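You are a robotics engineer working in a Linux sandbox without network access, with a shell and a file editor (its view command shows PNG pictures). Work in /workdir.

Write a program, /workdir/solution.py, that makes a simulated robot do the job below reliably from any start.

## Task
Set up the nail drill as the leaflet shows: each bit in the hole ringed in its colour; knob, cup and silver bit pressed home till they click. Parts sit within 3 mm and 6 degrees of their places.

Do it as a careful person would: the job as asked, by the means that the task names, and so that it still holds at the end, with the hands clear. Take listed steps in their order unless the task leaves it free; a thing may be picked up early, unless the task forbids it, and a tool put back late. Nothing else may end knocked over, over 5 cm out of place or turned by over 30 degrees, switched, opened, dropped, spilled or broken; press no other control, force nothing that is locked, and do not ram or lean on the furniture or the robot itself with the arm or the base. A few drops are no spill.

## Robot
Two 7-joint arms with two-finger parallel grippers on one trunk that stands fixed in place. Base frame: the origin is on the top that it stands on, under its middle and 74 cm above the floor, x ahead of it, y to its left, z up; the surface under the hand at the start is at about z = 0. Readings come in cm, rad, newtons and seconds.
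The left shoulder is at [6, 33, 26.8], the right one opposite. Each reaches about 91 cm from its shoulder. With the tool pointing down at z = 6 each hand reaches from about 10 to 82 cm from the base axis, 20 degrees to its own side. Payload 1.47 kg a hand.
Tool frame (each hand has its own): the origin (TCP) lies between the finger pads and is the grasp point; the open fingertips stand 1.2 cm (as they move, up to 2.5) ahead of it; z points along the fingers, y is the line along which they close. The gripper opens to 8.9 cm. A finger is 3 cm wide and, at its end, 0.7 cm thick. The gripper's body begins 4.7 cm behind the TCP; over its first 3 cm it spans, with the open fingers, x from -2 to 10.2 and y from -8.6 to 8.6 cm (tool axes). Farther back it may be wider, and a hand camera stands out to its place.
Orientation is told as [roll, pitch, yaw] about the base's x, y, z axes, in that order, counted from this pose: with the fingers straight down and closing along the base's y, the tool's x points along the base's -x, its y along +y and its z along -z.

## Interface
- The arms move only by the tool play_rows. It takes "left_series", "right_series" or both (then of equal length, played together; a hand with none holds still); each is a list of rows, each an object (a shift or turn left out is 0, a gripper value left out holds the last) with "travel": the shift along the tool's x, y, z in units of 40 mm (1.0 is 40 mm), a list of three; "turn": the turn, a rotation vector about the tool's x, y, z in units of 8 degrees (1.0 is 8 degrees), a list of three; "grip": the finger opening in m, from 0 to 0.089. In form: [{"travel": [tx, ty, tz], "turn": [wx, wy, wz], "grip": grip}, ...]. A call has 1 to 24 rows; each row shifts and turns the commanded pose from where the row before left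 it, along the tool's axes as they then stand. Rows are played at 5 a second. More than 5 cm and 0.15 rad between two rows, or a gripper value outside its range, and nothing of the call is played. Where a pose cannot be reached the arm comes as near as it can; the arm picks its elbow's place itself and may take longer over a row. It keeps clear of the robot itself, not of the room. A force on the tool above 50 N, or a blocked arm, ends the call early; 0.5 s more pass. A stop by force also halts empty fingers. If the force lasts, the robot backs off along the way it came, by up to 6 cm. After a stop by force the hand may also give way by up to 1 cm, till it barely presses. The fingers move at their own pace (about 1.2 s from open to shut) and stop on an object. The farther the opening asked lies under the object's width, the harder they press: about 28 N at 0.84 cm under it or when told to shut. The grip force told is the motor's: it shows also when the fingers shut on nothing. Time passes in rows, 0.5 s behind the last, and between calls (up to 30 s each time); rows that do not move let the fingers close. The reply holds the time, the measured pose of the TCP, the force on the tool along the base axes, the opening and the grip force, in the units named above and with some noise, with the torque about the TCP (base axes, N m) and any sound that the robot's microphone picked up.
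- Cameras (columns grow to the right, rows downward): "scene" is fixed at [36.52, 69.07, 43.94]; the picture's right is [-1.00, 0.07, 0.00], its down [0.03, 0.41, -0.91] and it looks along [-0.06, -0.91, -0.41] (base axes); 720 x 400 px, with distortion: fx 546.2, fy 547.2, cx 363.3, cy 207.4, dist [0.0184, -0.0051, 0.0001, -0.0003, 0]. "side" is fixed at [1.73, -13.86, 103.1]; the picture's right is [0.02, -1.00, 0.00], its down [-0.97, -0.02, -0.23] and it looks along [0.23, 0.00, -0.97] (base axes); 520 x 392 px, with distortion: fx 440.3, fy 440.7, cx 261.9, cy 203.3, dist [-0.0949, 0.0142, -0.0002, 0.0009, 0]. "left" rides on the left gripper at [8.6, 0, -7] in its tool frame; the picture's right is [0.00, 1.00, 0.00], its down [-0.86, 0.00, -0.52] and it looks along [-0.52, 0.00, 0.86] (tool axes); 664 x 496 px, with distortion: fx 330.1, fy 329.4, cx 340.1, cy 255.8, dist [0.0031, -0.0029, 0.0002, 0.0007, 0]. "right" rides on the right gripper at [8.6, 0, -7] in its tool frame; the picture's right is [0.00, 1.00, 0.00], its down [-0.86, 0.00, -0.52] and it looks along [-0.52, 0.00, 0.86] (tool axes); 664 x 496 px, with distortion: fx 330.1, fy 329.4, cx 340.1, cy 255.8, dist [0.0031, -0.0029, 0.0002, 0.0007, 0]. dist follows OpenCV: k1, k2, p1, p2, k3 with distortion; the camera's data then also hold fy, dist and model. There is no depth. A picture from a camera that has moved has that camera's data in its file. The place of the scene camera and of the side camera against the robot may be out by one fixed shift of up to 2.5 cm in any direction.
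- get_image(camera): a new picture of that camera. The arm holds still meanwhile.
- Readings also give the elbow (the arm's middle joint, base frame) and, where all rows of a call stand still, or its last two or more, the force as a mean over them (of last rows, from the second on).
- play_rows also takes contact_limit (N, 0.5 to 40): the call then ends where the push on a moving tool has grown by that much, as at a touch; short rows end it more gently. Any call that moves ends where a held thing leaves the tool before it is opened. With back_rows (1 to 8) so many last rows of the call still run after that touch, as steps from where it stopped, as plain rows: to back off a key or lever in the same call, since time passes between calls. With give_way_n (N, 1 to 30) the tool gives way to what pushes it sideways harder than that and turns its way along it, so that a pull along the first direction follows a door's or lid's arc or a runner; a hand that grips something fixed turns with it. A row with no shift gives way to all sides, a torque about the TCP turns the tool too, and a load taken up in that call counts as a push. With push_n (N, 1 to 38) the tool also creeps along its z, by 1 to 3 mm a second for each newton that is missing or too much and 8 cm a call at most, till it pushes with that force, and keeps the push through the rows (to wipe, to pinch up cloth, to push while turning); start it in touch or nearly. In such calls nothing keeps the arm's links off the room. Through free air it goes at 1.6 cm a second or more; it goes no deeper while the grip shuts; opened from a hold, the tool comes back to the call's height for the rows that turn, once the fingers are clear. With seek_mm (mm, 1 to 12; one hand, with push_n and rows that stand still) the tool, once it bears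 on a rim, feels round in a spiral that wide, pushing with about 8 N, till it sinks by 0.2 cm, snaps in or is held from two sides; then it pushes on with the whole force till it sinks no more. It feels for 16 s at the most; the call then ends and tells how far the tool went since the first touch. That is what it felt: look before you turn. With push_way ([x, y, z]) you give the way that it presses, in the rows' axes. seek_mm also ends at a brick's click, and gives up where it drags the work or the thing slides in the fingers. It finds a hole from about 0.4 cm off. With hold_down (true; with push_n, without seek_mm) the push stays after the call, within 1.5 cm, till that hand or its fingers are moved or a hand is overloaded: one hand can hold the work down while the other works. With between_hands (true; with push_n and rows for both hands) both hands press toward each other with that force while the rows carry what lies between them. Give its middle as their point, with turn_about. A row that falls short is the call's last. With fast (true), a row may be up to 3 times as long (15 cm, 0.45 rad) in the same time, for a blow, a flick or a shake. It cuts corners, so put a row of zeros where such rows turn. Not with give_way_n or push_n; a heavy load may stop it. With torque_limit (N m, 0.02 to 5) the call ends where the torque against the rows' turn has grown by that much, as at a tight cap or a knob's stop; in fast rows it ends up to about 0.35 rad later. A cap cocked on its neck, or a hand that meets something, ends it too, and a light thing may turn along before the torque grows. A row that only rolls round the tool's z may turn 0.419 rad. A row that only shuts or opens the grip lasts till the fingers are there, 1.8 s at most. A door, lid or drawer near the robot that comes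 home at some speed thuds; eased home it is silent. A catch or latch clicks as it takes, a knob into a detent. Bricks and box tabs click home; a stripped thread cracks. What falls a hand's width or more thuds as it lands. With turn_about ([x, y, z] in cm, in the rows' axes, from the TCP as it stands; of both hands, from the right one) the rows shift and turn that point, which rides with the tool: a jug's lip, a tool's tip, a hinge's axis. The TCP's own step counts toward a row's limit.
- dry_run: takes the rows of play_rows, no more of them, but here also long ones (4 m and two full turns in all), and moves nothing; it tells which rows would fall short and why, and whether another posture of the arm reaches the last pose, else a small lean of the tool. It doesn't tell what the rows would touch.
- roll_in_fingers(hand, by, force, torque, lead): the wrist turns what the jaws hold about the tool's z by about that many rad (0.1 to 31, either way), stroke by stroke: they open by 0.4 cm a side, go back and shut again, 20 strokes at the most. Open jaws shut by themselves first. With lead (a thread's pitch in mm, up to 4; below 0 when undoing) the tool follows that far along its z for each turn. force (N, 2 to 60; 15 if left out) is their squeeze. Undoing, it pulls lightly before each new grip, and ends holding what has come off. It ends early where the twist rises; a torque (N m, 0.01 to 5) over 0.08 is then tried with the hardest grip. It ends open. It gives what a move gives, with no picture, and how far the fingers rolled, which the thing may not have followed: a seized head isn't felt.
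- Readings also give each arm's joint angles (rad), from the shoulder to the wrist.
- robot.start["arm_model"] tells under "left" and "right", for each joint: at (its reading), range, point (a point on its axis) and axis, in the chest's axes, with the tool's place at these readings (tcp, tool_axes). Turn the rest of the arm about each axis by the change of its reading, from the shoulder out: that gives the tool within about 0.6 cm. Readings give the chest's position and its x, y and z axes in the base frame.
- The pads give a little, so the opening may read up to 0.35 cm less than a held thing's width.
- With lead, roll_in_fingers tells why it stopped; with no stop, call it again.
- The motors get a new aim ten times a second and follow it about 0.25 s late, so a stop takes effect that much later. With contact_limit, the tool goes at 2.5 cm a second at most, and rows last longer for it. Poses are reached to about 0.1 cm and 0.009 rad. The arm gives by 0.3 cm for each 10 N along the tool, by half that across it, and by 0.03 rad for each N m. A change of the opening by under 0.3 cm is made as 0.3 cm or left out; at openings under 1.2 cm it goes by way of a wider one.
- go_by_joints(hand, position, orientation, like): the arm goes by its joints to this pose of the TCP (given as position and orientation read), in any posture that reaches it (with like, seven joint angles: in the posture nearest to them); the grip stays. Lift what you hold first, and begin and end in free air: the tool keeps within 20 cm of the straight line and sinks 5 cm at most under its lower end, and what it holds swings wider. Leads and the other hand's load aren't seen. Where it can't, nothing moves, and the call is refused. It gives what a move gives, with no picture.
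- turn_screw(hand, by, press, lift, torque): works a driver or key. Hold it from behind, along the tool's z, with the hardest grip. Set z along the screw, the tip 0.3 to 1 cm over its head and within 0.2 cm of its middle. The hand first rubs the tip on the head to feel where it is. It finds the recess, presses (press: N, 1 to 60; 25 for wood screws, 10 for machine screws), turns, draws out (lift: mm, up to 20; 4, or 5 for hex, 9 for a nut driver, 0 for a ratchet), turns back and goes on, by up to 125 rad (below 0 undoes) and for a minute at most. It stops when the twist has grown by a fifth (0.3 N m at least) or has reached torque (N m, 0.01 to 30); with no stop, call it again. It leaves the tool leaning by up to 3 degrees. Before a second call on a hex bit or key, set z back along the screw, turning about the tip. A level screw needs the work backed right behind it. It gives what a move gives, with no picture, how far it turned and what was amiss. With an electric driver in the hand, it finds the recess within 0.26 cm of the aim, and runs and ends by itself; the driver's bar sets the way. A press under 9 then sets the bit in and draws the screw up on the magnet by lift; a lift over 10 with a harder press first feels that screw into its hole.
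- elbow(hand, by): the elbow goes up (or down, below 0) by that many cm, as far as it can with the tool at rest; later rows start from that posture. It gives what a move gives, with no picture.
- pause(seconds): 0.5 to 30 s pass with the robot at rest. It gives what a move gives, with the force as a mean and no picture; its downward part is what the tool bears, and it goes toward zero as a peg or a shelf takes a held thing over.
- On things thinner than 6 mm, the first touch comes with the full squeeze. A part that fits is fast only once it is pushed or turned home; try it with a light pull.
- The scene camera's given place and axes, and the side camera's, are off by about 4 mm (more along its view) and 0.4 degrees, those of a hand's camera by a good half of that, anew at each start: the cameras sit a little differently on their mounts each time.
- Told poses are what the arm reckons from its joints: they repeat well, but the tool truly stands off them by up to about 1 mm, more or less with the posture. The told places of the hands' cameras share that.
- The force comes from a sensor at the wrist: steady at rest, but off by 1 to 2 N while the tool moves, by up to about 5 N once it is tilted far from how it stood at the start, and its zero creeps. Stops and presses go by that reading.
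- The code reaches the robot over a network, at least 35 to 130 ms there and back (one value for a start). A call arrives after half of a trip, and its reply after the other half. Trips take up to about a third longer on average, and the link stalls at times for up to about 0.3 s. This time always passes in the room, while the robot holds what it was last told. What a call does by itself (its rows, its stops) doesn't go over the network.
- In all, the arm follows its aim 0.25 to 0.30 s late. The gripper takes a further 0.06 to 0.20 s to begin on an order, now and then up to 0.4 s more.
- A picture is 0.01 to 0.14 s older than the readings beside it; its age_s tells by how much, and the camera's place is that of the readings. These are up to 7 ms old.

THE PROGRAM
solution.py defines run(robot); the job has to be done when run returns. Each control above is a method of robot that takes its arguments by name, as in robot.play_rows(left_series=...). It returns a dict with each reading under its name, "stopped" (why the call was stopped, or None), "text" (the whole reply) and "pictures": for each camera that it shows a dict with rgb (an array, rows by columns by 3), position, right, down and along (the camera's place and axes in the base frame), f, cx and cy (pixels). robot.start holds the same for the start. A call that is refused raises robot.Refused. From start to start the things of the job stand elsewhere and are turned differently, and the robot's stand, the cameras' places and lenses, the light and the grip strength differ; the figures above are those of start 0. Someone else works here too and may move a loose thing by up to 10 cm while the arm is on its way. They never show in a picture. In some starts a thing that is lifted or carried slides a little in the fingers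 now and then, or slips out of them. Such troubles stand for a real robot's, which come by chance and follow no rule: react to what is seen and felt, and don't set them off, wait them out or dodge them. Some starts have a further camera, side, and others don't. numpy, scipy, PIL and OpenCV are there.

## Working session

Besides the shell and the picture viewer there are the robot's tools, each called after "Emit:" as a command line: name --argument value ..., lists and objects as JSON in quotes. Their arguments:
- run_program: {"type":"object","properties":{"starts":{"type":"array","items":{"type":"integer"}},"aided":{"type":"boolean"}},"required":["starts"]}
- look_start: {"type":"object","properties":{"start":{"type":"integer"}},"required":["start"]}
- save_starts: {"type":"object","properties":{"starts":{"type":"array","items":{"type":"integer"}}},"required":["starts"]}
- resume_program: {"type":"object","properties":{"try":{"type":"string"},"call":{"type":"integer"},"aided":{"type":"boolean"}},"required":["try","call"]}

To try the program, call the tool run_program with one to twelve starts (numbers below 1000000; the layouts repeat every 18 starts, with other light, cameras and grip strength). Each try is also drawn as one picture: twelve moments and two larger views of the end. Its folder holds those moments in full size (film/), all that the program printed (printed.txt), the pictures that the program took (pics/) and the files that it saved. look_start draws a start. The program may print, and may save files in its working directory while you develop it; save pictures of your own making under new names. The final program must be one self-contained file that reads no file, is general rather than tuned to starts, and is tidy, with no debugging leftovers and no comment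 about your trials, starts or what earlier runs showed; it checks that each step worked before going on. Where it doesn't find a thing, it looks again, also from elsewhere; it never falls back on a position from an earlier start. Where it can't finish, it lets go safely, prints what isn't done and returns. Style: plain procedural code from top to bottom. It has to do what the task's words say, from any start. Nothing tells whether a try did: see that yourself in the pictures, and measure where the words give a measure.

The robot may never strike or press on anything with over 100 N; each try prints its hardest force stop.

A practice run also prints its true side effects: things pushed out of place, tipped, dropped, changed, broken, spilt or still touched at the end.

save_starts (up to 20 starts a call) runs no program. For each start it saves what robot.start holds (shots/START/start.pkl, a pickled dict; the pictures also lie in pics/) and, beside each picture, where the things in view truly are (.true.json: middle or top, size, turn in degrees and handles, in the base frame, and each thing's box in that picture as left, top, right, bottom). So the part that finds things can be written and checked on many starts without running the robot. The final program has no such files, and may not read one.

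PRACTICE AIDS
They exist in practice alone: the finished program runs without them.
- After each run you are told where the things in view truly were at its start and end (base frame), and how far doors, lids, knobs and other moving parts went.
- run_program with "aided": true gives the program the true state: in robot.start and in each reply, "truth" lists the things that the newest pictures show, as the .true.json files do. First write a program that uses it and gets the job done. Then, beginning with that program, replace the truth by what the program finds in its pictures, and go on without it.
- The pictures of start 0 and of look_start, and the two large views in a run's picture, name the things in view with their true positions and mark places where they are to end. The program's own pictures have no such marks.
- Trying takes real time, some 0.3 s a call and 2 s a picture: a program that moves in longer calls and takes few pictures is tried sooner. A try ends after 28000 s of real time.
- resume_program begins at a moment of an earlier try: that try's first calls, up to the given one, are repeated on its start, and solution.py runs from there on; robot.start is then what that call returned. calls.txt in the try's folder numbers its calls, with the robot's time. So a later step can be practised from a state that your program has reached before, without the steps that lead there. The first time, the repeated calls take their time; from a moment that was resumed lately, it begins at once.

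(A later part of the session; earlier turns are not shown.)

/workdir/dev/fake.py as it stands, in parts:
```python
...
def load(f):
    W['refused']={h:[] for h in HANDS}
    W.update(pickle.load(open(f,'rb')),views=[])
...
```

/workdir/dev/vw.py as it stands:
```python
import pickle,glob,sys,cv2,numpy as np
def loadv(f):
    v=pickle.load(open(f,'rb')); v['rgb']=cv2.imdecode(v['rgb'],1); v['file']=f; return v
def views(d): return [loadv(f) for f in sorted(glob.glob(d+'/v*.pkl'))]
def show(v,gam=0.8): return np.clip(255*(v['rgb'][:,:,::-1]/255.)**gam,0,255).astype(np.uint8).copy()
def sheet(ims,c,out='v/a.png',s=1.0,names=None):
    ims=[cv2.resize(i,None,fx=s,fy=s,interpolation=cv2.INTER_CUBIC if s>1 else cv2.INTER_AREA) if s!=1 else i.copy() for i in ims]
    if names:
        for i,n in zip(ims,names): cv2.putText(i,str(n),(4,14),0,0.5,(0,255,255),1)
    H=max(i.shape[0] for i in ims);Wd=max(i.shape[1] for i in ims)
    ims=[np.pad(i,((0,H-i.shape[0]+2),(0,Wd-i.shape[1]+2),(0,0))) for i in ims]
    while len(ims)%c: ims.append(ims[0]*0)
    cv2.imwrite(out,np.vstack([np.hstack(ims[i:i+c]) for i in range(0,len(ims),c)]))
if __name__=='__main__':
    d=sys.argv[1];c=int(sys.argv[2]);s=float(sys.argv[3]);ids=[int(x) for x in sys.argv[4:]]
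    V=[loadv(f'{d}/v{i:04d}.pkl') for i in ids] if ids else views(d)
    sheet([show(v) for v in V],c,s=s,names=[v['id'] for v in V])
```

```bash
cd /workdir && cat dev/p7_survey.py dev/p4_cam.py dev/log.py dev/fake.py dev/res.sh dev/lg.sh dev/seg.sh
```

```text
# ---------------------------------------------------------------- the survey

GROUND = np.stack(np.meshgrid(np.arange(-12, 100, 2.0), np.arange(-86, 87, 2.0), [0.5]), -1)[:, :, 0]
LOOSE = ["rack", "block", "handpiece", "hood", "cup", "knob", "purple sleeve 1", "purple sleeve 2",
         "orange sleeve 1", "orange sleeve 2"]


def calibrate(hand, views):
    """Finds how a hand's camera truly sits from where the fingers show at several openings."""
    free = np.ones_like(views[0]["free"])
    free[410:] = 0
    tries = []
    for x in (-0.3, 0, 0.3):
        for y in (-0.2, 0, 0.2):
            camera = shifted(W["told mount"][hand], (x, y, 0))
            sights = [({**view, "camera": camera, "free": free, "other hand": []}, "finger", pose)
                      for view in views for pose in finger_poses(view["width"])]
            motion, borne, _ = align(sights, (0.25, 0.25, 0.3, 0.002, 0.002, 0.002), camera, spans=(8, 6, 4, 3, 2))
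            tries.append((borne, inv(motion) @ camera))
    borne, mount = max(tries, key=lambda one: one[0])
    if borne > 0.5:
        W["mount"][hand] = mount
    log("calib", hand, round(borne, 2), (inv(W["told mount"][hand]) @ W["mount"][hand])[:3, 3])  #DEV


def wall(side, distance):
    return slab(frame((distance + 20) * side, Z * np.arctan2(side[1], side[0])), (40, 400, 200))


def find_leaflet(views):
    """The leaflet stands behind the drill's base and faces the same way."""
    dice, base = W["dice"], W["at"]["base"]
    guess, spread = np.array([[0, 22, 0.0]]), np.array([10, 7, 0.15])
    for _ in range(7):
        tries = np.vstack([guess, guess[dice.integers(len(guess), size=300)] + dice.normal(0, spread, (300, 3))])
        poses = np.array([base @ frame((x, y, 0), Z * yaw) for x, y, yaw in tries])
        scores, seen = np.array([agreement(view, "leaflet", poses, open_pixels(view)) for view in views]).transpose(1, 0, 2)
        score = np.sum(scores * seen, 0) / (seen.sum(0) + 0.2)
        guess, spread = tries[np.argsort(-score)[:10]], 0.6 * spread
    pose, borne, total = fit(views, "leaflet", poses[score.argmax()], ON_TOP, others=occluders(), spans=(10, 6, 4, 3))
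    log("leaflet", round(score.max(), 2), round(borne, 2), round(total), pp(pose))  #DEV
    return pose if score.max() > 0.4 and borne > 0.3 else None


def take_stock(views):
    """Notes which parts of the table the pictures show sharply; the wall stands at its edge behind the leaflet."""
    for view in views:
        pixels = project(view, GROUND)
        shown = sample(open_pixels(view), pixels) > 0.99
        distance = np.linalg.norm(GROUND - view["camera"][:3, 3], axis=2)
        W["unseen"] *= np.where(shown, np.clip(distance / 70, 0, 1) ** 3, 1)
        W["table"] |= ndimage.binary_opening(shown & (sample(likeness(view, "table"), pixels) > 0.7), np.ones((3, 3)))
    back = max((X, Y, -Y), key=lambda side: side @ W["at"]["base"][:3, 1])
    edge = np.max(GROUND[W["table"]] @ back, initial=0)
    W["walls"] = [wall(back, max(edge, apply(W["at"]["leaflet"], (0, 15, 0)) @ back))]


def place_at(name, pose):
    """Notes where a thing stands; what sits in or on it goes along."""
    if name in W["at"]:
        for part, holder in W["in"].items():
            if holder == name and part in W["at"]:
                place_at(part, pose @ inv(W["at"][name]) @ W["at"][part])
    W["at"][name] = pose


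def found_at(name, pose, holder=None):
    """Notes where a thing was seen, and what bears it."""
    place_at(name, spun_like(name, pose, W["at"].get(name, pose)))
    W["in"].pop(name, None)
    if holder:
        W["in"][name] = holder
    if name == "handpiece" and is_on_rest(pose):
        W["at"]["rest"] = rest_under(pose)


def identify(names, fresh):
    """Looks for the things that are not yet known in the newest pictures."""
    for name in names:
        pose = None if name in W["at"] else search(W["views"], name, fresh)
        if pose is not None:
            log("found", name, round(max(one[0] for one in W["found"]), 2), pp(pose))  #DEV
            found_at(name, pose)


def look_over(hand, eyes, target, extra=0.0):
    """Takes a picture of the target from the handiest of several places; tells whether one was in reach."""
    tools = np.concatenate([viewpoints(hand, eye, target) for eye in eyes])
    if not stand_at(hand, tools, np.repeat(extra + np.zeros(len(eyes)), 12)):
        return False
    W["views"] = W["views"][-7:] + [look(hand)]
    return True


def find_station():
    """Finds the drill's base and the leaflet from high up, where nothing on the table can be in the way."""
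    W["walls"] = [slab(frame((60, 0, 0)), (80, 300, 28)), wall(X, 70)]
    W["walls"] += [wall(SIDE[hand] * Y, 47) for hand in HANDS if SIDE[hand] * W["tool"][hand][1, 3] < 37]
    for hand in HANDS:
        move(hand, (shifted(W["tool"][hand], Z * max(1, 40 - W["tool"][hand][2, 3])), 4))
        views = [look(hand)]
        for width in (5, 2):
            set_width(hand, width)
            views.append(look(hand))
        set_width(hand, OPEN)
        calibrate(hand, views)
    order = sorted(HANDS, key=lambda hand: SIDE[hand] * W["tool"][hand][1, 3])
    for count, (eye, target) in enumerate((((33, 20, 48), (33, 16, 0)), ((40, 16, 48), (52, 14, 0)),
                                           ((36, 30, 46), (42, 38, 0)), ((26, 14, 46), (26, 4, 0)))):
        for hand in order:
            look_over(hand, [np.multiply(eye, (1, SIDE[hand], 1))], np.multiply(target, (1, SIDE[hand], 1)))
        if count and W["views"]:
            W["at"].clear()
            identify(["base"], len(W["views"]))
            leaflet = find_leaflet(W["views"]) if W["at"] else None
            if leaflet is not None:
                W["at"]["leaflet"] = leaflet
                return take_stock(W["views"])
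    raise Trouble("the drill's base and the leaflet were not found")


def hunt(names, near, spread):
    """Looks at the parts of the table that have not been seen sharply, until the things are found."""
    for count in range(20):
        if count in (0, 5, 12) and "rack" in W["at"] and (set(names) & set(RACKED)) - set(W["at"]):
            inspect_rack({0: 0.5, 5: -0.7, 12: 0.2}[count])
        missing = [name for name in names if name not in W["at"]]
        if not missing:
            return
        if count == 10:
            W["last seen"].update(dict.fromkeys(missing, near))
        slabs = obstacles()
        chance = W["unseen"] * (gaps(GROUND, slabs) > 0.5) * within_reach(GROUND) * np.where(W["table"], 1, 0.5)
        chance = chance / (1 + (np.linalg.norm(GROUND[..., :2] - near[:2], axis=2) / spread) ** 4)
        target = GROUND.reshape(-1, 3)[(ndimage.gaussian_filter(chance, 3) * chance ** 0.3).argmax()]
        patch = np.linalg.norm(GROUND - target, axis=2) < 12
        eyes = target + np.array([(x, y, z) for x in (-13, 0, 13) for y in (-13, 0, 13) for z in (27, 36)])
        gain = np.array([chance[patch] @ ~blocked(GROUND[patch], eye, slabs).any(1) for eye in eyes])
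        log("hunt", missing, target)  #DEV
        for hand in sorted(HANDS, key=lambda hand: -SIDE[hand] * target[1]):
            if not W["held"].get(hand):
                park(other_hand(hand))
                if look_over(hand, eyes, target, 4 * (1 - gain / (gain.max() + 1e-12)) + 0.05 * eyes[:, 2]):
                    take_stock(W["views"][-1:])
                    identify(missing, 1)
                    break
        W["unseen"][np.linalg.norm(GROUND - target, axis=2) < 7] *= 0.3


def find_parking(hand):
    """Takes a hand up and out to its own side, where it will wait whenever it is idle."""
    spots = np.multiply([(22, 50, 38), (28, 42, 40), (30, 35, 42), (32, 28, 44)], (1, SIDE[hand], 1))
    tools = np.array([frame(spot, rot(Z * yaw) @ TOOL_DOWN) for spot in spots for yaw in np.arange(8) * np.pi / 4])
    if not stand_at(hand, tools, np.repeat(np.arange(len(spots)), 8)):
        raise Trouble(f"the {hand} arm cannot get out of the way")
    W["park"][hand] = W["q"][hand]


def idle_posture(hand, work):
    """How an arm waits while the other works at a place; if that is by its column, its shoulder turns away."""
    q = W["park"][hand]
    turned_away = np.array([1.9, -0.35, -2.0, 1.1, 0, 1.8, q[6]])
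    near = np.linalg.norm((work - W["arm"][hand]["point"][0])[:2]) < 19
    return turned_away if near and gaps(robot_balls(hand, turned_away)[0], W["walls"]).min() > 8 else q


def park(hand, work=np.zeros(3)):
    """Takes an idle arm out of the way; the other one gives room if need be."""
    goal, other = idle_posture(hand, work), other_hand(hand)
    if arm_room(hand, goal, TRUNK)[0] < 2 or route(hand, goal) is None:
        travel(other, W["park"][other])
    travel(hand, goal)


def look_closely(target, sides, distance):
    """A picture of a place from one of the given sides, by whichever hand gets there."""
    eyes = [target + distance * unit(side + Z * rise) for rise in (1.3, 2.5) for side in sides]
    for hand in sorted(HANDS, key=lambda hand: -SIDE[hand] * target[1]):
        if not W["held"].get(hand):
            park(other_hand(hand))
            extra = [9 * blocked([target], eye, occluders(), -1).any() + 0.1 * eye[2] for eye in eyes]
            if look_over(hand, eyes, target, np.array(extra)):
                return True
    return False


def inspect_rack(slant=0.0):
    """Looks at the rack from both its sides and notes what stands in it."""
    views = []
    for side in (1, -1):
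        rack = W["at"]["rack"]
        if look_closely(apply(rack, Z * 3), [side * rack[:3, 1] + slant * rack[:3, 0]], 24):
            views.append(W["views"][-1])
            pose = search(views, "rack", near=rack[:3, 3], radius=11)
            if pose is not None:
                found_at("rack", pose)
            take_stock(views[-1:])
    for name in RACKED:
        pose = None if name in W["in"] else search_rack(views or W["views"], name)
        if pose is not None:
            found_at(name, pose, "rack")


def survey():
    """Finds every part."""
    find_station()
    for hand in HANDS:
        find_parking(hand)
    identify(LOOSE, len(W["views"]))
    hunt(["rack"], W["at"]["base"][:3, 3], 40)
    if "rack" in W["at"]:
        inspect_rack()
    identify(LOOSE, 2)
    identify(RACKED, len(W["views"]))
    hunt(LOOSE + RACKED, W["at"]["base"][:3, 3], 40)


# ---------------------------------------------------------------- pictures

def told_camera(picture):
    axes = np.column_stack([picture["right"], picture["down"], picture["along"]])
    return frame(picture["position"], Rotation.from_matrix(axes).as_matrix())


def finger_mask(view, grow):
    """The pixels that the fingers of the camera's own hand cover."""
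    mask = np.zeros(view["rgb"].shape[:2], np.uint8)
    shape = model("finger")
    knuckle = [(x, y, z) for x in (-1.5, 1.5) for y, z in ((-4.1, 0.3), (-4.1, 1.7), (-7, 0.2), (-7, 4.4), (-5.6, 3.2))]
    for pose in finger_poses(view["width"]):
        for points in [shape["edge"][shape["edge owner"] == i] for i in range(3)] + [knuckle]:
            pixels = project(view, apply(view["tool"] @ pose, points))
            cv2.fillConvexPoly(mask, cv2.convexHull(np.round(pixels * 8).astype(np.int32)), 1, shift=3)
    mask[440:] = 1
    return cv2.dilate(mask, np.ones((2 * grow + 1, 2 * grow + 1), np.uint8)) > 0


def prepare(view):
    """Adds a smoothed picture of even brightness, and the pixels that are free of the fingers."""
    smooth = cv2.GaussianBlur(view["rgb"].astype(np.float32), (0, 0), 0.7)
    view["smooth"] = smooth * np.float32(150 / np.percentile(smooth[::4, ::4].max(2), 65))
    free = ~finger_mask(view, 3)
    free[:4], free[-4:], free[:, :4], free[:, -4:] = False, False, False, False
    view["free"] = free.astype(np.float32)
    return view


def look(hand):
    """A new picture of a hand's camera, with all that is needed to measure in it."""
    picture = W["robot"].get_image(camera=hand)["pictures"][hand]
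    tool = told_camera(picture) @ inv(W["told mount"][hand])
    other = other_hand(hand)
    return prepare({"hand": hand, "rgb": np.asarray(picture["rgb"]), "tool": tool, "camera": tool @ W["mount"][hand],
                    "focal": np.array([picture["f"], picture.get("fy", picture["f"])]),
                    "centre": np.array([picture["cx"], picture["cy"]]), "dist": picture.get("dist", np.zeros(5)),
                    "width": W["width"][hand], "q": dict(W["q"]),
                    "other hand": hand_slabs(W["tool"][other], W["width"][other])})


def project(view, points):
    """Pixels of points given in the base frame."""
    local = (points - view["camera"][:3, 3]) @ view["camera"][:3, :3]
    x, y = (np.clip(local[..., i] / np.maximum(local[..., 2], 0.01), -3, 3) for i in range(2))
    k1, k2, p1, p2 = view["dist"][:4]
    r2 = np.minimum(x * x + y * y, 2.5)
    gain = 1 + k1 * r2 + k2 * r2 * r2 + 2 * p1 * y + 2 * p2 * x
    return np.stack([x * gain + p2 * r2, y * gain + p1 * r2], -1) * view["focal"] + view["centre"]


def on_level(view, pixels, height):
    """Where the rays of pixels meet a level plane."""
    flat = (pixels - view["centre"]) / view["focal"]
    rays = np.concatenate([flat, np.ones(flat.shape[:-1] + (1,))], -1) @ view["camera"][:3, :3].T
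    eye = view["camera"][:3, 3]
    return eye + rays * ((height - eye[2]) / np.minimum(rays[..., 2], -0.05))[..., None]


def viewpoints(hand, eye, target, count=12):
    """Tool poses that put the camera at the eye, looking at the target, with the picture turned every way."""
    camera = axis_frame(eye, np.subtract(target, eye))
    mount = frame(turn=-0.17 * X) @ inv(W["mount"][hand])
    return np.array([camera @ frame(turn=Z * 2 * np.pi * i / count) @ mount for i in range(count)])


def stand_at(hand, tools, extra=0.0, reserved=()):
    """Brings the tool to the handiest of several poses in free air; tells whether one was in reach."""
    slabs = obstacles() + list(reserved)
    wrists = apply(tools, [-25 * Z])[:, 0]
    fits = (np.minimum(*hand_gaps(tools, W["width"][hand], slabs)) > 3) & (gaps(wrists, slabs) > 5)
    fits &= np.linalg.norm(wrists - W["arm"][hand]["point"][0], axis=1) < 70
    extra = np.where(fits, extra, np.inf)
    waiting = np.argsort(extra)[:fits.sum()]
    cost, q, toil = np.full(len(tools), np.inf), np.zeros((len(tools), 7)), np.zeros(len(tools))
    for failures in range(10):
        while len(waiting) and extra[waiting[0]] + 0.7 + failures < np.min(cost + failures * toil):
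            these, waiting = waiting[:60], waiting[60:]
            cost[these], q[these] = postures(hand, tools[these, None], slabs)
            cramped = np.clip(5 - arm_room(hand, q[these], slabs), 0, 5)
            cost[these] += extra[these] + cramped
            toil[these] = 0.4 * cramped + 0.6 * np.linalg.norm((q[these] - W["q"][hand])[:, :6], axis=1)
        best = np.argmin(cost + failures * toil)
        if not np.isfinite(cost[best]):
            break
        try:
            travel(hand, q[best])
            return True
        except Trouble as trouble:
            log("stand_at", trouble)  #DEV
            cost[np.linalg.norm(q[:, :4] - q[best, :4], axis=1) < 0.5] = np.inf
    return False


def begin(robot):
    W.update(robot=robot, tool={}, q={}, width={}, clicks=0, faults=[], mistaken=[], held={}, at={}, walls=[], dice=np.random.default_rng(0))
    W.update({"table colour": {}, "in": {}, "views": [], "last seen": {}, "park": {}})
    W.update({postures: {hand: [] for hand in HANDS} for postures in ("been", "refused", "failed")})
    W.update(unseen=np.ones(GROUND.shape[:2]), table=np.zeros(GROUND.shape[:2], bool))
    read_arms(robot.start)
    note(robot.start)
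    W["told mount"] = {hand: inv(W["tool"][hand]) @ told_camera(robot.start["pictures"][hand]) for hand in HANDS}
    W["mount"] = dict(W["told mount"])


# ================================================================ development only
import pickle as _pickle, time as _time, traceback as _tb
_LOG = open("log.txt", "a", buffering=1)
_T0 = _time.time()
_N = [0]
np.set_printoptions(precision=2, suppress=True, linewidth=200)


def log(*a):
    print(f"[{_N[0]:4d} {W.get('clock', 0):6.1f} {_time.time() - _T0:5.0f} cpu{_time.process_time():4.0f}]", *a, file=_LOG)


def pp(p):
    return f"{p[:3, 3].round(2)} z{p[:3, 2].round(3)} yaw{np.degrees(yaw_of(p)):.1f}"


class _Spy:
    def __init__(self, robot):
        self.r, self.start, self.Refused = robot, robot.start, robot.Refused

    def __getattr__(self, name):
        def call(**k):
            _N[0] += 1
            try:
                r = getattr(self.r, name)(**k)
            except self.Refused as e:
                _N[0] -= 1
                log("   REFUSED", name, str(e)[:200], np.round(k.get("like", 0), 2))
                raise
            W["clock"] = r.get("clock", W.get("clock", 0))
            if "truth" in r:
                W["truth"] = r["truth"]
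            if name in ("play_rows", "go_by_joints"):
                h = k.get("hand") or ("left" if "left_series" in k else "right")
                o = {a: b for a, b in k.items() if a not in ("hand", "left_series", "right_series", "position", "orientation", "like")}
                n = len(k.get(h + "_series", []))
                extra = [l for l in r["text"].split("\n") if any(w in l.lower() for w in ("sound", "click", "thud", "short", "left the", "slid", "heard", "seek", "touch"))]
                dq = f" dq{np.abs(np.subtract(k['like'], r[h + '_joint angles'])).max():.2f} q{np.round(r[h + '_joint angles'], 1)}" if "like" in k else ""
                log("   ", name[:4], h[0], n, o or "", r[h + "_position"], "F", r[h + "_contact_force"], "w", r[h + "_width"], "g", r[h + "_gripper_force"], dq,
                    "STOP " + str(r["stopped"])[:90] if r["stopped"] else "", [e[:200] for e in extra] or "")
            elif name == "dry_run":
                log("    dry", r["text"][:200])
            return r
        return call


_look = look


def look(hand):
    v = _look(hand)
    v["id"] = _N[0]
    d = {k: x for k, x in v.items() if k in ("hand", "rgb", "tool", "camera", "focal", "centre", "dist", "width", "q", "id", "other hand")}
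    d["at"], d["held"], d["mount"], d["truth"] = dict(W["at"]), dict(W["held"]), dict(W["mount"]), W.get("truth")
    d["rgb"] = cv2.imencode(".png", d["rgb"])[1]
    _pickle.dump(d, open(f"v{_N[0]:04d}.pkl", "wb"))
    log("    look", hand, pp(v["tool"]))
    return v


_begin = begin


def begin(robot):
    _begin(_Spy(robot))


def keep(views, items):
    """Saves crops with the fitted outlines."""
    ims = []
    for v in views:
        n, p = items[0]
        u = project(v, apply(p, model(n)["skin"]))
        c, h = (u.min(0) + u.max(0)) / 2, max(60, np.ptp(u, axis=0).max() * 0.75)
        s = 200 / h
        M = np.array([[s, 0, 200 - s * c[0]], [0, s, 200 - s * c[1]]])
        im = cv2.warpAffine((255 * (v["rgb"][:, :, ::-1] / 255.) ** 0.7).astype(np.uint8), M, (400, 400), flags=cv2.INTER_CUBIC)
        for k, (n, p) in enumerate(items):
            loc, st = contours(v, n, p, occluders((n,)))
            for e in project(v, apply(p, loc)) @ M[:, :2].T + M[:, 2]:
                cv2.circle(im, (int(e[0] * 16), int(e[1] * 16)), 12, (0, 255, 0) if k == 0 else (0, 200, 255), -1, cv2.LINE_AA, 4)
        ims.append(im)
    im = np.hstack(ims)
    cv2.putText(im, f"{_N[0]} {items[0][0]}", (4, 14), 0, 0.5, (0, 0, 255), 1)
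    cv2.imwrite(f"k{_N[0]:04d}.jpg", im)


RESUME = None


def checkpoint():
    d = {k: v for k, v in W.items() if k not in ("robot", "views", "models", "found")}
    _pickle.dump(d, open(f"c{_N[0]:04d}.pkl", "wb"))
    log("checkpoint")


def resumed(robot):
    if RESUME:
        W.update(_pickle.load(open(RESUME, "rb")), robot=_Spy(robot), views=[])
        _N[0] = int(RESUME[-8:-4])
        W.setdefault("refused", {h: [] for h in HANDS})
        W.setdefault("clicks", 0), W.setdefault("faults", []), W.setdefault("mistaken", [])
        W.setdefault("failed", {h: [] for h in HANDS}), W.setdefault("been", {h: [] for h in HANDS})
        note(robot.start)
    return RESUME


def said(reply):
    return [l[:400] for l in reply["text"].split("\n") if l and not l.startswith(("left_", "right_", "chest", "clock"))]
exec(open('/workdir/dev/env.py').read())
VERB=[0]
def log(*a):
    if VERB[0]: print(*a)
def keep(*a): pass
def checkpoint(): pass
COUNT=dict(swing=0)
def swing(hand,goal):
    W['q'][hand]=goal; W['tool'][hand]=tool_poses(hand,goal)[0]; COUNT['swing']+=1; return True
def move(hand,*legs,width=None,**o):
    for goal,_ in legs:
        if o.get('contact_limit') in (7,4) and hand in W['held']:
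            n,g=W['held'][hand]; floor=0 if o['contact_limit']==4 else home(SEATS2[n])[2,3]
            goal=shifted(goal,Z*max(0,floor-lowest_point(n,goal@g)))
        q,ok=solve(hand,goal[None],W['q'][hand][None],12)
        if not ok[0]: print('   !! move not reached',hand)
        W['q'][hand]=q[0]; W['tool'][hand]=goal.copy()
    if width is not None: W['width'][hand]=width
    return dict(stopped=None,text='click')
def set_width(hand,w):
    W['width'][hand]=w if w>0 else GRIPS[kind(W['wanted'])][2]
    return dict(stopped=None,text='')
def resumed(r): return None
def play(hand,rows,**o):
    W['clicks']+='push_n' in o
    return dict(stopped=None,text='click')
def look(hand): return None
def look_closely(*a): W["views"]=[None]; return True
def review(view,wanted): W['wanted']=wanted
def measure_grip(hand,place,least=0): return 1
def look_at_seat(*a): return []
def track(views,name,pose,*a): return pose,1
def load(f):
    W['refused']={h:[] for h in HANDS}
    W.update(pickle.load(open(f,'rb')),views=[])
_route=route
def route(hand,goal):
    t=time.time();w=_route(hand,goal)
    if w is None and VERB[0]:
        sl=obstacles(W["held"].get(hand, ())[:1]);e=np.array([W['q'][hand],goal])
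        print('   noroute',hand,e.round(2).tolist(),'room',free_room(hand,e,sl),'arm',arm_room(hand,e,sl),pp(W['tool'][hand]),'->',pp(tool_poses(hand,goal)[0]),round(time.time()-t,1))
        pickle.dump(({k:v for k,v in W.items() if k not in('robot','models','views')},hand,goal),open('/tmp/noroute.pkl','wb'))
        if VERB[0]>1: sys.exit()
    return w
def job(steps):
    for n,p in steps:
        t=time.time();COUNT['swing']=0
        try: set_in(n,p)
        except Trouble as e:
            print('FAIL',e);W['held'].clear();W['at'][n]=home(p);W['in'][n]=p['holder']
            for h in HANDS: swing(h,W['park'][h])
        log('time',n,round(time.time()-t,1),COUNT)
def brief(steps):
    global log,print
    out=[];_p=print
    def log(*a):
        k=a[0].strip()
        if k=='plan': out.append(f"{a[1][:4]}:{a[2][0]}{a[3]}")
        if k=='aside': out.append(f"ASIDE{a[2]}")
        if k=='stand_at': out.append('x')
        if k=='watch cost': out.append(f"w{a[1]}/{a[3]}")
        if k=='TROUBLE' and 'anew' not in str(a[1]): out.append(f"[{a[1]}]")
        if k=='time': out.append(f"({a[2]:.0f}s) |")
    print=lambda *a: out.append('FAIL') if a[0]=='FAIL' else None
    try: job(steps)
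    except Exception as e: out.append(repr(e))
    print=_p;print(' '.join(out))

SEATS2={'block':SEATS['block']}
SEATS2.update({c+" bit":seat("block",HOLES[RINGS.index(c)],BLOCK_TOP,1.5) for c in "red blue green yellow pink white".split()},**SEATS)
def said(r): return []
#!/bin/bash
# res.sh rundir call
cd /workdir; dev/build.sh; printf "RESUME = '/workdir/runs/$1/c%04d.pkl'\n" $2 >> solution.py; ls runs/$1/c$(printf %04d $2).pkl
#!/bin/bash
# lg.sh run [pattern]  : the essentials of a log
grep -E "${2:-PLACED|TROUBLE|GAVE|inserted|press|Error|line [0-9]|aside|REFUSED|STOP.*(50|block|left the)}" /workdir/runs/$1/log.txt | sed -E 's/^\[ *([0-9]+)[^]]*\] */\1 /' | cut -c1-${3:-170}
#!/bin/bash
# seg.sh RUN lo hi [exclude] [width]
awk -v lo=$2 -v hi=$3 '{s=$0; sub(/^\[ */,"",s); n=s+0; if(n>=lo&&n<=hi)print}' /workdir/runs/$1/log.txt | grep -vE "${4:-go_b|look|checkp|view shifts|track (block|base|cup|handp)}" | sed -E "s/'push_way[^}]*//; s/^\[ *([0-9]+)[^]]*\] */\1 /; s/stopped in row ([0-9]+).*/row \1/; s/\[.(left|right) joints allow[^]]*\]//; s/'contact_limit'/cl/" | cut -c1-${5:-200}
```

```bash
cd /workdir && grep -n "purple" runs/024_start62/log.txt | cut -c1-170 | head -40; grep -c REFUSED runs/024_start62/log.txt; cat runs/024_start62/printed.txt | head -20
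```

```text
38:[  27   38.5    98 cpu  25] found purple sleeve 1 0.72 [ 14.74 -28.63  -0.  ] z[0. 0. 1.] yaw100.9
39:[  27   38.5    98 cpu  25] found purple sleeve 2 0.72 [ 26.69 -42.15  -0.  ] z[0. 0. 1.] yaw136.4
507:[ 260  437.6   821 cpu  79] plan purple sleeve 1 left 9.8 2.9 [-1.01  0.    3.19] z[ 0.5   0.   -0.87] yaw180.0
519:[ 266  449.3   837 cpu  79] plan purple sleeve 1 left 10.8 2.1 [-1.01  0.    3.19] z[ 0.5   0.   -0.87] yaw180.0
537:[ 275  466.7   859 cpu  80] plan purple sleeve 1 right 12.3 2.9 [-1.01  0.    3.19] z[ 0.5   0.   -0.87] yaw180.0
552:[ 284  485.1   881 cpu  80] hunt ['purple sleeve 1'] [ 18.  -28.    0.5]
557:[ 288  492.8   893 cpu  82] found purple sleeve 1 0.8 [ 15.08 -28.64  -0.  ] z[0. 0. 1.] yaw12.8
558:[ 288  492.8   894 cpu  82] plan purple sleeve 1 right 10.4 2.9 [1.42 0.   2.87] z[-0.71  0.   -0.71] yaw180.0
569:[ 293  503.8   907 cpu  84] plan purple sleeve 1 right 10.7 2.9 [-1.01  0.    3.19] z[ 0.5   0.   -0.87] yaw180.0
578:[ 296  511.8   917 cpu  84] hunt ['purple sleeve 1'] [ 18.  -28.    0.5]
584:[ 301  522.5   932 cpu  85] hunt ['purple sleeve 1'] [ 14.  -42.    0.5]
587:[ 303  524.4   936 cpu  85] hunt ['purple sleeve 1'] [ 14.  -10.    0.5]
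590:[ 305  527.0   941 cpu  86] hunt ['purple sleeve 1'] [  4.  -26.    0.5]
593:[ 307  529.2   946 cpu  86] hunt ['purple sleeve 1'] [ 40.  -24.    0.5]
596:[ 309  532.5   951 cpu  87] hunt ['purple sleeve 1'] [  0.  -38.    0.5]
600:[ 312  538.7   960 cpu  88] hunt ['purple sleeve 1'] [  8.  -26.    0.5]
603:[ 314  542.5   966 cpu  88] hunt ['purple sleeve 1'] [38.  -2.   0.5]
606:[ 316  545.8   972 cpu  89] hunt ['purple sleeve 1'] [ 42.  -40.    0.5]
609:[ 318  549.1   978 cpu  89] hunt ['purple sleeve 1'] [  8.  -68.    0.5]
612:[ 320  551.9   984 cpu  89] hunt ['purple sleeve 1'] [0.  8.  0.5]
617:[ 324  561.4   997 cpu  90] hunt ['purple sleeve 1'] [22.  -6.   0.5]
622:[ 328  569.2  1006 cpu  90] hunt ['purple sleeve 1'] [ 48.  -62.    0.5]
625:[ 330  573.3  1011 cpu  91] hunt ['purple sleeve 1'] [  8.  -40.    0.5]
628:[ 332  576.5  1016 cpu  91] hunt ['purple sleeve 1'] [-12.   -4.    0.5]
635:[ 338  592.8  1036 cpu  93] hunt ['purple sleeve 1'] [52.   4.   0.5]
643:[ 345  621.4  1077 cpu 103] hunt ['purple sleeve 1'] [26.  30.   0.5]
646:[ 347  625.5  1083 cpu 104] hunt ['purple sleeve 1'] [ 34.  -76.    0.5]
650:[ 350  630.5  1090 cpu 104] hunt ['purple sleeve 1'] [ 64.  -50.    0.5]
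653:[ 352  633.6  1095 cpu 104] hunt ['purple sleeve 1'] [ -6.  -82.    0.5]
710:[ 381  676.3  1178 cpu 110] plan purple sleeve 2 right 1.8 2.9 [-0.    0.    3.46] z[ 0.  0. -1.] yaw180.0
719:[ 389  693.3  1201 cpu 111] recheck purple sleeve 2 0.96 [ 26.69 -42.15  -0.  ] z[0. 0. 1.] yaw136.4 -> [ 26.83 -42.09  -0.  ] z[0. 0. 1.] yaw133.2
738:[ 399  715.1  1256 cpu 113]     track purple sleeve 2 [ 0.81  1.   92.66] try 2 first 0.72 moved [ 0.03 -0.05  0.06] [ 0.54 -0.34  0.  ]
747:[ 403  719.0  1265 cpu 114]     track purple sleeve 2 [ 0.76  0.93 86.76] try 0 first 0.76 moved [ 0.   -0.02  0.03] [-0.08  0.05  0.  ]
756:[ 406  724.1  1278 cpu 114]     track purple sleeve 2 [ 0.75  0.93 62.19] try 0 first 0.75 moved [-0.02 -0.   -0.03] [-0.03 -0.16 -0.  ]
766:[ 411  728.3  1287 cpu 115]     track purple sleeve 2 [  0.83   0.99 168.07] try 0 first 0.83 moved [-0.04  0.02 -0.03] [ 0.2   0.03 -0.  ]
767:[ 411  728.3  1287 cpu 115] PLACED purple sleeve 2 0.83 [ 0.01  0.05 -0.03] z[-0. -0.  1.] yaw-67.7
1186:[ 640 1136.3  2042 cpu 168] END ['the purple sleeve 1 is not found'] 1
38
the left arm has no free way
the left arm has no free way
the right arm has no free way
the right arm has no free way
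the right arm has no free way
the cup has to be taken anew
stopped with the silver bit: stopped in row 6 (right hand): the held thing left the tool; the commanded pose is now the measured one
Not done: the purple sleeve 1 is not found
```

```bash
cd /workdir && grep -h REFUSED runs/02[34]*/log.txt | sed -E 's/^\[[^]]*\] *//; s/\[.*//' | sed -E 's/[0-9.-]+/N/g' | sort | uniq -c | sort -rn | head; grep -h "STOP" runs/02[34]*/log.txt | sed -E 's/.*STOP//' | sed -E 's/[0-9.-]+/N/g' | cut -c1-100 | sort | uniq -c | sort -rn | head
```

```text
    211 REFUSED go_by_joints it found no way there; nothing moved 
     63  stopped in row N (left hand): the force on the tool changed by as much as was asked; the  
     47  stopped in row N (right hand): the force on the tool changed by as much as was asked; the 
     11  stopped in row N (right hand): it sank and bears again, or is held from two sides; the com ['the ri
      6  stopped in row N (right hand): the force on the tool changed by as much as was asked; the  
      3  stopped in row N (left hand): the held thing left the tool; the commanded pose is now the  ['stoppe
      3  stopped in row N (left hand): it sank and bears again, or is held from two sides; the comm ['the le
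      2  stopped in row N (left hand): the force on the tool changed by as much as was asked; the c 
      1  stopped in row N (right hand): the held thing left the tool; the commanded pose is now the ['stoppe
      1  stopped (left hand): the held thing left the tool; the commanded pose is now the measured  ['stoppe
```

```bash
cd /workdir && sed -n 505,578p runs/024_start62/log.txt | sed -E 's/^\[ *([0-9]+)[^]]*\] */\1 /; s/it found no way there; nothing moved//; s/F \[[^]]*\]//' | cut -c1-190
```

```text
260 PLACED orange sleeve 1 0.78 [ 0.03  0.   -0.04] z[-0. -0.  1.] yaw-157.3
260 checkpoint
260 plan purple sleeve 1 left 9.8 2.9 [-1.01  0.    3.19] z[ 0.5   0.   -0.87] yaw180.0
261 go_b r 0  [54.22, -46.09, 48.13]  w 1.52 g 0.0  dq0.11 q[ 1.8 -0.4 -1.9  1.1 -0.1  1.8 -0.8]  
262 play l 1  [33.99, -14.16, 14.3]  w 2.92 g 0.1   
263 go_b l 0  [34.01, -14.18, 21.36]  w 2.92 g 0.1  dq0.01 q[ 1.   0.3  0.1  1.8 -0.   1.1 -0.1]  
263 REFUSED go_by_joints  [1.2  0.93 0.1  1.11 0.38 1.38 0.94]
264 go_b l 0  [25.98, -23.08, 14.87]  w 2.92 g 0.0  dq0.01 q[1.1 0.6 0.1 1.4 0.2 1.2 0.4]  
264 REFUSED go_by_joints  [1.2  0.93 0.1  1.11 0.38 1.38 0.94]
265 go_b l 0  [21.06, -26.35, 11.34]  w 2.92 g 0.0  dq0.01 q[1.1 0.8 0.1 1.3 0.3 1.3 0.7]  
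265 REFUSED go_by_joints  [1.2  0.93 0.1  1.11 0.38 1.38 0.94]
266 go_b l 0  [18.67, -27.61, 9.68]  w 2.92 g 0.0  dq0.01 q[1.2 0.8 0.1 1.2 0.3 1.3 0.8]  
266 REFUSED go_by_joints  [1.2  0.93 0.1  1.11 0.38 1.38 0.94]
266 TROUBLE the left arm has no free way
266 plan purple sleeve 1 left 10.8 2.1 [-1.01  0.    3.19] z[ 0.5   0.   -0.87] yaw180.0
267 play l 1  [18.65, -27.6, 9.73]  w 2.12 g 0.0   
268 go_b l 0  [49.49, 18.39, 32.25]  w 2.12 g 0.1  dq0.05 q[0.2 0.  0.  1.7 0.2 1.5 0. ]  
269 go_b l 0  [22.11, 49.96, 38.07]  w 2.12 g 0.0  dq0.01 q[-0.8 -0.8 -0.   2.2 -0.   1.7 -0.8]  
270 go_b l 0  [49.07, 10.23, 29.41]  w 2.12 g 0.0  dq0.00 q[ 0.4 -0.2 -0.1  2.1  0.5  1.   0.5]  
270 REFUSED go_by_joints  [ 1.66  0.5  -0.23  2.    1.06  0.29  1.88]
271 go_b l 0  [38.03, -14.94, 19.92]  w 2.12 g 0.0  dq0.02 q[ 1.   0.2 -0.2  2.1  0.8  0.6  1.2]  
271 REFUSED go_by_joints  [ 1.66  0.5  -0.23  2.    1.06  0.29  1.88]
272 go_b l 0  [27.22, -23.31, 14.01]  w 2.12 g 0.1  dq0.04 q[ 1.3  0.3 -0.2  2.   0.9  0.5  1.6]  
272 REFUSED go_by_joints  [ 1.66  0.5  -0.23  2.    1.06  0.29  1.88]
272 REFUSED go_by_joints  [ 1.66  0.5  -0.23  2.    1.06  0.29  1.88]
273 go_b l 0  [21.52, -25.87, 11.04]  w 2.12 g 0.2  dq0.04 q[ 1.4  0.4 -0.2  2.   1.   0.4  1.7]  
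273 REFUSED go_by_joints  [ 1.66  0.5  -0.23  2.    1.06  0.29  1.88]
274 go_b l 0  [18.61, -26.72, 9.46]  w 2.12 g 0.0  dq0.05 q[ 1.5  0.4 -0.1  2.   1.   0.3  1.8]  
274 REFUSED go_by_joints  [ 1.66  0.5  -0.23  2.    1.06  0.29  1.88]
275 go_b l 0  [16.74, -27.26, 8.61]  w 2.12 g 0.1  dq0.05 q[ 1.5  0.5 -0.1  2.   1.   0.3  1.9]  
275 REFUSED go_by_joints  [ 1.66  0.5  -0.23  2.    1.06  0.29  1.88]
275 TROUBLE the left arm has no free way
275 plan purple sleeve 1 right 12.3 2.9 [-1.01  0.    3.19] z[ 0.5   0.   -0.87] yaw180.0
276 go_b l 0  [49.37, 11.27, 29.42]  w 2.12 g 0.0  dq0.00 q[ 0.4 -0.2 -0.1  2.1  0.5  1.   0.6]  
277 go_b l 0  [21.99, 49.91, 38.0]  w 2.12 g 0.1  dq0.01 q[-0.8 -0.8 -0.   2.3 -0.   1.7 -0.8]  
278 play r 1  [54.22, -46.05, 48.14]  w 2.92 g 0.0   
279 go_b r 0  [64.62, -53.2, 50.19]  w 2.92 g 0.1  dq0.01 q[ 1.6 -0.2 -1.6  1.5 -0.9  1.   0.3]  
280 go_b r 0  [68.47, -32.71, 37.21]  w 2.92 g 0.0  dq0.03 q[ 1.3 -0.  -1.3  2.  -1.7  0.2  1.5]  
281 go_b r 0  [47.43, -22.2, 15.65]  w 2.92 g 0.0  dq0.08 q[ 1.6  0.1 -1.7  2.4 -2.2 -0.5  2.1]  
282 go_b r 0  [15.72, -28.87, 14.73]  w 2.92 g 0.0  dq0.37 q[ 1.6  0.6 -1.9  2.7 -2.7 -1.3  2.6]  
283 go_b r 0  [18.12, -28.05, 7.07]  w 2.92 g 0.0  dq0.01 q[ 0.9  0.2 -0.9  2.6 -2.8 -0.9  2.9]  
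283 REFUSED go_by_joints  [ 0.89  0.24 -0.92  2.66 -2.81 -0.9   2.99]
284 go_b r 0  [16.98, -28.45, 7.39]  w 2.92 g 0.1  dq0.02 q[ 0.9  0.2 -0.9  2.6 -2.8 -0.9  3. ]  
284 REFUSED go_by_joints  [ 0.89  0.24 -0.92  2.66 -2.81 -0.9   2.99]
284 REFUSED go_by_joints  [ 0.9   0.23 -0.93  2.66 -2.8  -0.89  2.98]
284 REFUSED go_by_joints  [ 0.91  0.23 -0.94  2.65 -2.79 -0.88  2.97]
284 TROUBLE the right arm has no free way
284 hunt ['purple sleeve 1'] [ 18.  -28.    0.5]
285 go_b r 0  [20.2, -29.24, 13.62]  w 2.92 g 0.0  dq0.05 q[ 1.4  0.2 -1.5  2.5 -2.8 -1.1  3. ]  
286 go_b r 0  [68.5, -32.74, 37.33]  w 2.92 g 0.0  dq0.01 q[ 1.3 -0.  -1.3  2.  -1.7  0.2  1.4]  
287 go_b r 0  [29.37, -23.36, 17.87]  w 2.92 g 0.0  dq0.05 q[ 0.5 -0.1 -0.1  2.3 -0.1  1.6  2.5]  
288 look right [ 29.47 -23.29  17.84] z[-0.57 -0.32 -0.76] yaw-108.0
288 found purple sleeve 1 0.8 [ 15.08 -28.64  -0.  ] z[0. 0. 1.] yaw12.8
288 plan purple sleeve 1 right 10.4 2.9 [1.42 0.   2.87] z[-0.71  0.   -0.71] yaw180.0
289 go_b r 0  [42.5, -3.76, 23.35]  w 2.92 g 0.0  dq0.01 q[ 0.4 -0.3  0.2  2.6  1.   0.4  1.6]  
290 go_b r 0  [26.28, -40.01, 26.97]  w 2.92 g 0.1  dq0.01 q[ 0.3 -0.6  0.6  2.9  2.3 -1.1  0.4]  
290 REFUSED go_by_joints  [ 0.33  0.6   0.88  2.56  2.57 -1.13  0.42]
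291 go_b r 0  [24.9, -32.91, 16.83]  w 2.92 g 0.0  dq0.02 q[ 0.4 -0.   0.7  2.7  2.4 -1.1  0.4]  
291 REFUSED go_by_joints  [ 0.33  0.6   0.88  2.56  2.57 -1.13  0.42]
292 go_b r 0  [21.43, -30.03, 11.82]  w 2.92 g 0.1  dq0.02 q[ 0.4  0.3  0.8  2.6  2.5 -1.1  0.4]  
292 REFUSED go_by_joints  [ 0.33  0.6   0.88  2.56  2.57 -1.13  0.42]
293 go_b r 0  [18.58, -28.65, 9.35]  w 2.92 g 0.1  dq0.02 q[ 0.4  0.4  0.8  2.6  2.5 -1.1  0.4]  
293 REFUSED go_by_joints  [ 0.33  0.6   0.88  2.56  2.57 -1.13  0.42]
293 TROUBLE the right arm has no free way
293 plan purple sleeve 1 right 10.7 2.9 [-1.01  0.    3.19] z[ 0.5   0.   -0.87] yaw180.0
294 go_b r 0  [17.27, -26.88, 6.94]  w 2.92 g 0.1  dq0.03 q[-0.   0.2  1.1  2.7  2.6 -0.9 -2.9]  
294 REFUSED go_by_joints  [ 0.03  0.25  1.1   2.71  2.71 -0.9  -2.99]
295 go_b r 0  [16.26, -27.28, 7.34]  w 2.92 g 0.1  dq0.03 q[-0.   0.2  1.1  2.7  2.7 -0.9 -3. ]  
295 REFUSED go_by_joints  [ 0.03  0.25  1.1   2.71  2.71 -0.9  -2.99]
295 REFUSED go_by_joints  [ 0.01  0.25  1.11  2.71  2.7  -0.89 -2.98]
296 go_b r 0  [15.89, -27.35, 7.48]  w 2.92 g 0.1  dq0.02 q[-0.   0.2  1.1  2.7  2.7 -0.9 -3. ]  
296 REFUSED go_by_joints  [ 0.01  0.25  1.11  2.71  2.7  -0.89 -2.98]
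296 TROUBLE the right arm has no free way
296 hunt ['purple sleeve 1'] [ 18.  -28.    0.5]
```

```bash
cd /workdir && cat dev/t40.py; cat dev/env.py; python3 -c "
import pickle
d=pickle.load(open('dev/refusals.pkl','rb'));print(type(d),len(d));print(d[0] if isinstance(d,list) else d.keys())
d=pickle.load(open('dev/layouts0.pkl','rb'));print(type(d),len(d))
"; ls runs/024_start62 | head -80 | tr '\n' ' '; tail -3 runs/024_start62/calls.txt | cut -c1-400
```

```text
exec(open('/workdir/dev/fake.py').read())
# near-base picks: costs per hand and other-arm posture
def tucked(hand):
    q = W["park"][hand]
    return np.array([1.9, 0, q[0] + q[2] - 1.9, 1.25, 0, 1.9, q[6]])
for d in sys.argv[1:]:
    setup(int(d.split('start')[1])); load(sorted(glob.glob(f'/workdir/runs/{d}/c0*.pkl'))[0]); W['refused']={h:[] for h in HANDS}
    for n,p in list(W['at'].items()):
        if n in('leaflet','base','rest','rack'): continue
        if gaps(apply(p,model(n)['edge']),COLUMNS).min()>8: continue
        holds,costs,poses=ways_to_hold(n,p); ways=pick_paths(poses,holds); slabs=obstacles((n,)); width=GRIPS[kind(n)][2]
        print(d,n,middle_of(n,p).round(1))
        for hand in HANDS:
            o=other_hand(hand); pk=W['park'][o]
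            for other in (pk,tucked(o)):
                W['park'][o]=other
                cost,paths,q=best_paths(hand,ways,width+GAPE,slabs,costs[:,None]); W['park'][o]=pk
                if np.isfinite(cost).any():
                    i=cost.argmin(); print('    ',hand[0],'T' if other is not pk else 'P',np.sort(cost)[:4].round(1),'hold',i,q[i].round(1))
                if SIDE[hand]*p[1,3]>0: break
import sys,os,pickle,glob,time,json
sys.path.insert(0,'/workdir/dev')
for _f in sorted(glob.glob('/workdir/dev/p[0-9]_*.py')): exec(compile(open(_f).read(),_f,'exec'))
from vw import *
np.set_printoptions(precision=3,suppress=True,linewidth=180)
class _R: pass
def setup(layout=0):
    r=_R(); r.start=pickle.load(open(f'/workdir/shots/{layout%18}/start.pkl','rb')); begin(r)
setup(0)
def oldview(f,hand,width=8.87):
    p=pickle.load(open(f,'rb')); cam=told_camera(p)
    return prepare(dict(hand=hand,rgb=p['rgb'],tool=cam@inv(W['told mount'][hand]),camera=cam,focal=np.array([p['f'],p['fy']]),centre=np.array([p['cx'],p['cy']]),dist=p['dist'],width=width,id=os.path.basename(f)[:-4]))
_prep=prepare
def prepare(v):
    if 'other hand' not in v:
        o=other_hand(v['hand']);v['other hand']=hand_slabs(tool_poses(o,v['q'][o])[0],8.9) if 'q' in v else []
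    return _prep(v)
def log(*a): pass
def lv(d,i): return prepare(loadv(f'{d}/v{i:04d}.pkl'))
def overlay(v,items,centre=None,h=None,size=440,others=(),gam=0.7,found=False):
    """items: list of (name, pose)"""
    P=[(n,p,contours(v,n,p,others)) for n,p in items]
    if centre is None:
        n,p=items[0]; u=project(v,apply(p,model(n)['skin'])); centre=(u.min(0)+u.max(0))/2
        if h is None: h=max(14,(u.max(0)-u.min(0)).max()*0.62)
    s=size/(2*h)
    M=np.array([[s,0,size/2-s*centre[0]],[0,s,size/2-s*centre[1]]])
    im=cv2.warpAffine(show(v,gam),M,(size,size),flags=cv2.INTER_CUBIC)
    for n,p,(loc,st) in P:
        if not len(loc): continue
        a=project(v,apply(p,loc-st*0.22))@M[:,:2].T+M[:,2]; b=project(v,apply(p,loc+st*0.22))@M[:,:2].T+M[:,2]
        for x,y in zip(a,b): cv2.line(im,tuple(int(t*16) for t in x),tuple(int(t*16) for t in y),(0,255,0),1,cv2.LINE_AA,4)
    return im
def pp(p): return f"{p[:3,3].round(2)} z{p[:3,2].round(3)} yaw{np.degrees(yaw_of(p)):.1f}"
TN={'nail drill base':'base','bit block':'block','green bullet bit':'green bit','yellow barrel bit':'yellow bit','blue ball bit':'blue bit','red drum bit':'red bit','wire brush':'brush','orange sanding sleeve':'orange sleeve','purple sanding sleeve':'purple sleeve','clear hood':'hood','drill handpiece':'handpiece','speed knob':'knob','charging cup':'cup','bit strip':'rack','pink cone bit':'pink bit','white flame bit':'white bit','handpiece rest':'rest','silver carbide bit':'silver bit','nail drill leaflet':'leaflet'}
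def true_pose(x):
    n=TN[x['name']]; R=rot(Z*np.radians(x['yaw']))@rot(X*np.radians(x['tilt'] if x['tilt']>10 else 0))
    if n=='leaflet': return n,frame(x['centre'],R)@frame((0,-x['size'][1]/2,-x['size'][2]/2))
    p=frame(x['centre'],R)@frame((0,0,-x['size'][2]/2))
    if x['tilt']==0 and x['foot_top_z'][0]==0: p[2,3]=0
    return n,p
def truth_of(V):
    T={}
    for v in V:
        for x in v.get('truth') or []:
            if x['name'] not in TN: print('unknown',x);continue
            n,p=true_pose(x)
            if 'sleeve' in n:
                k=[m for m in T if m.startswith(n) and np.linalg.norm(T[m][:3,3]-p[:3,3])<1]
                n=k[0] if k else n+' '+str(1+sum(m.startswith(n) for m in T))
            T.setdefault(n,p)
    return T
<class 'tuple'> 2
c0031.pkl c0060.pkl c0090.pkl c0121.pkl c0147.pkl c0172.pkl c0199.pkl c0228.pkl c0260.pkl c0355.pkl c0381.pkl c0411.pkl c0439.pkl c0467.pkl c0502.pkl c0561.pkl c0595.pkl calls.txt film film.png k0048.jpg k0052.jpg k0055.jpg k0060.jpg k0078.jpg k0082.jpg k0085.jpg k0090.jpg k0109.jpg k0113.jpg k0116.jpg k0121.jpg k0135.jpg k0139.jpg k0142.jpg k0147.jpg k0160.jpg k0164.jpg k0167.jpg k0172.jpg k0187.jpg k0191.jpg k0194.jpg k0199.jpg k0216.jpg k0220.jpg k0223.jpg k0228.jpg k0248.jpg k0252.jpg k0255.jpg k0260.jpg k0369.jpg k0373.jpg k0376.jpg k0381.jpg k0399.jpg k0403.jpg k0406.jpg k0411.jpg k0427.jpg k0431.jpg k0434.jpg k0439.jpg k0454.jpg k0458.jpg k0461.jpg k0467.jpg k0490.jpg k0494.jpg k0497.jpg k0502.jpg k0547.jpg k0551.jpg k0555.jpg k0561.jpg k0582.jpg k0586.jpg k0590.jpg k0595.jpg 638 1129.4 s go_by_joints
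639 1131.5 s go_by_joints
640 1136.3 s go_by_jointsTraceback (most recent call last):
  File "<string>", line 3, in <module>
    d=pickle.load(open('dev/refusals.pkl','rb'));print(type(d),len(d));print(d[0] if isinstance(d,list) else d.keys())
                                                                                                             ^^^^^^
AttributeError: 'tuple' object has no attribute 'keys'
```

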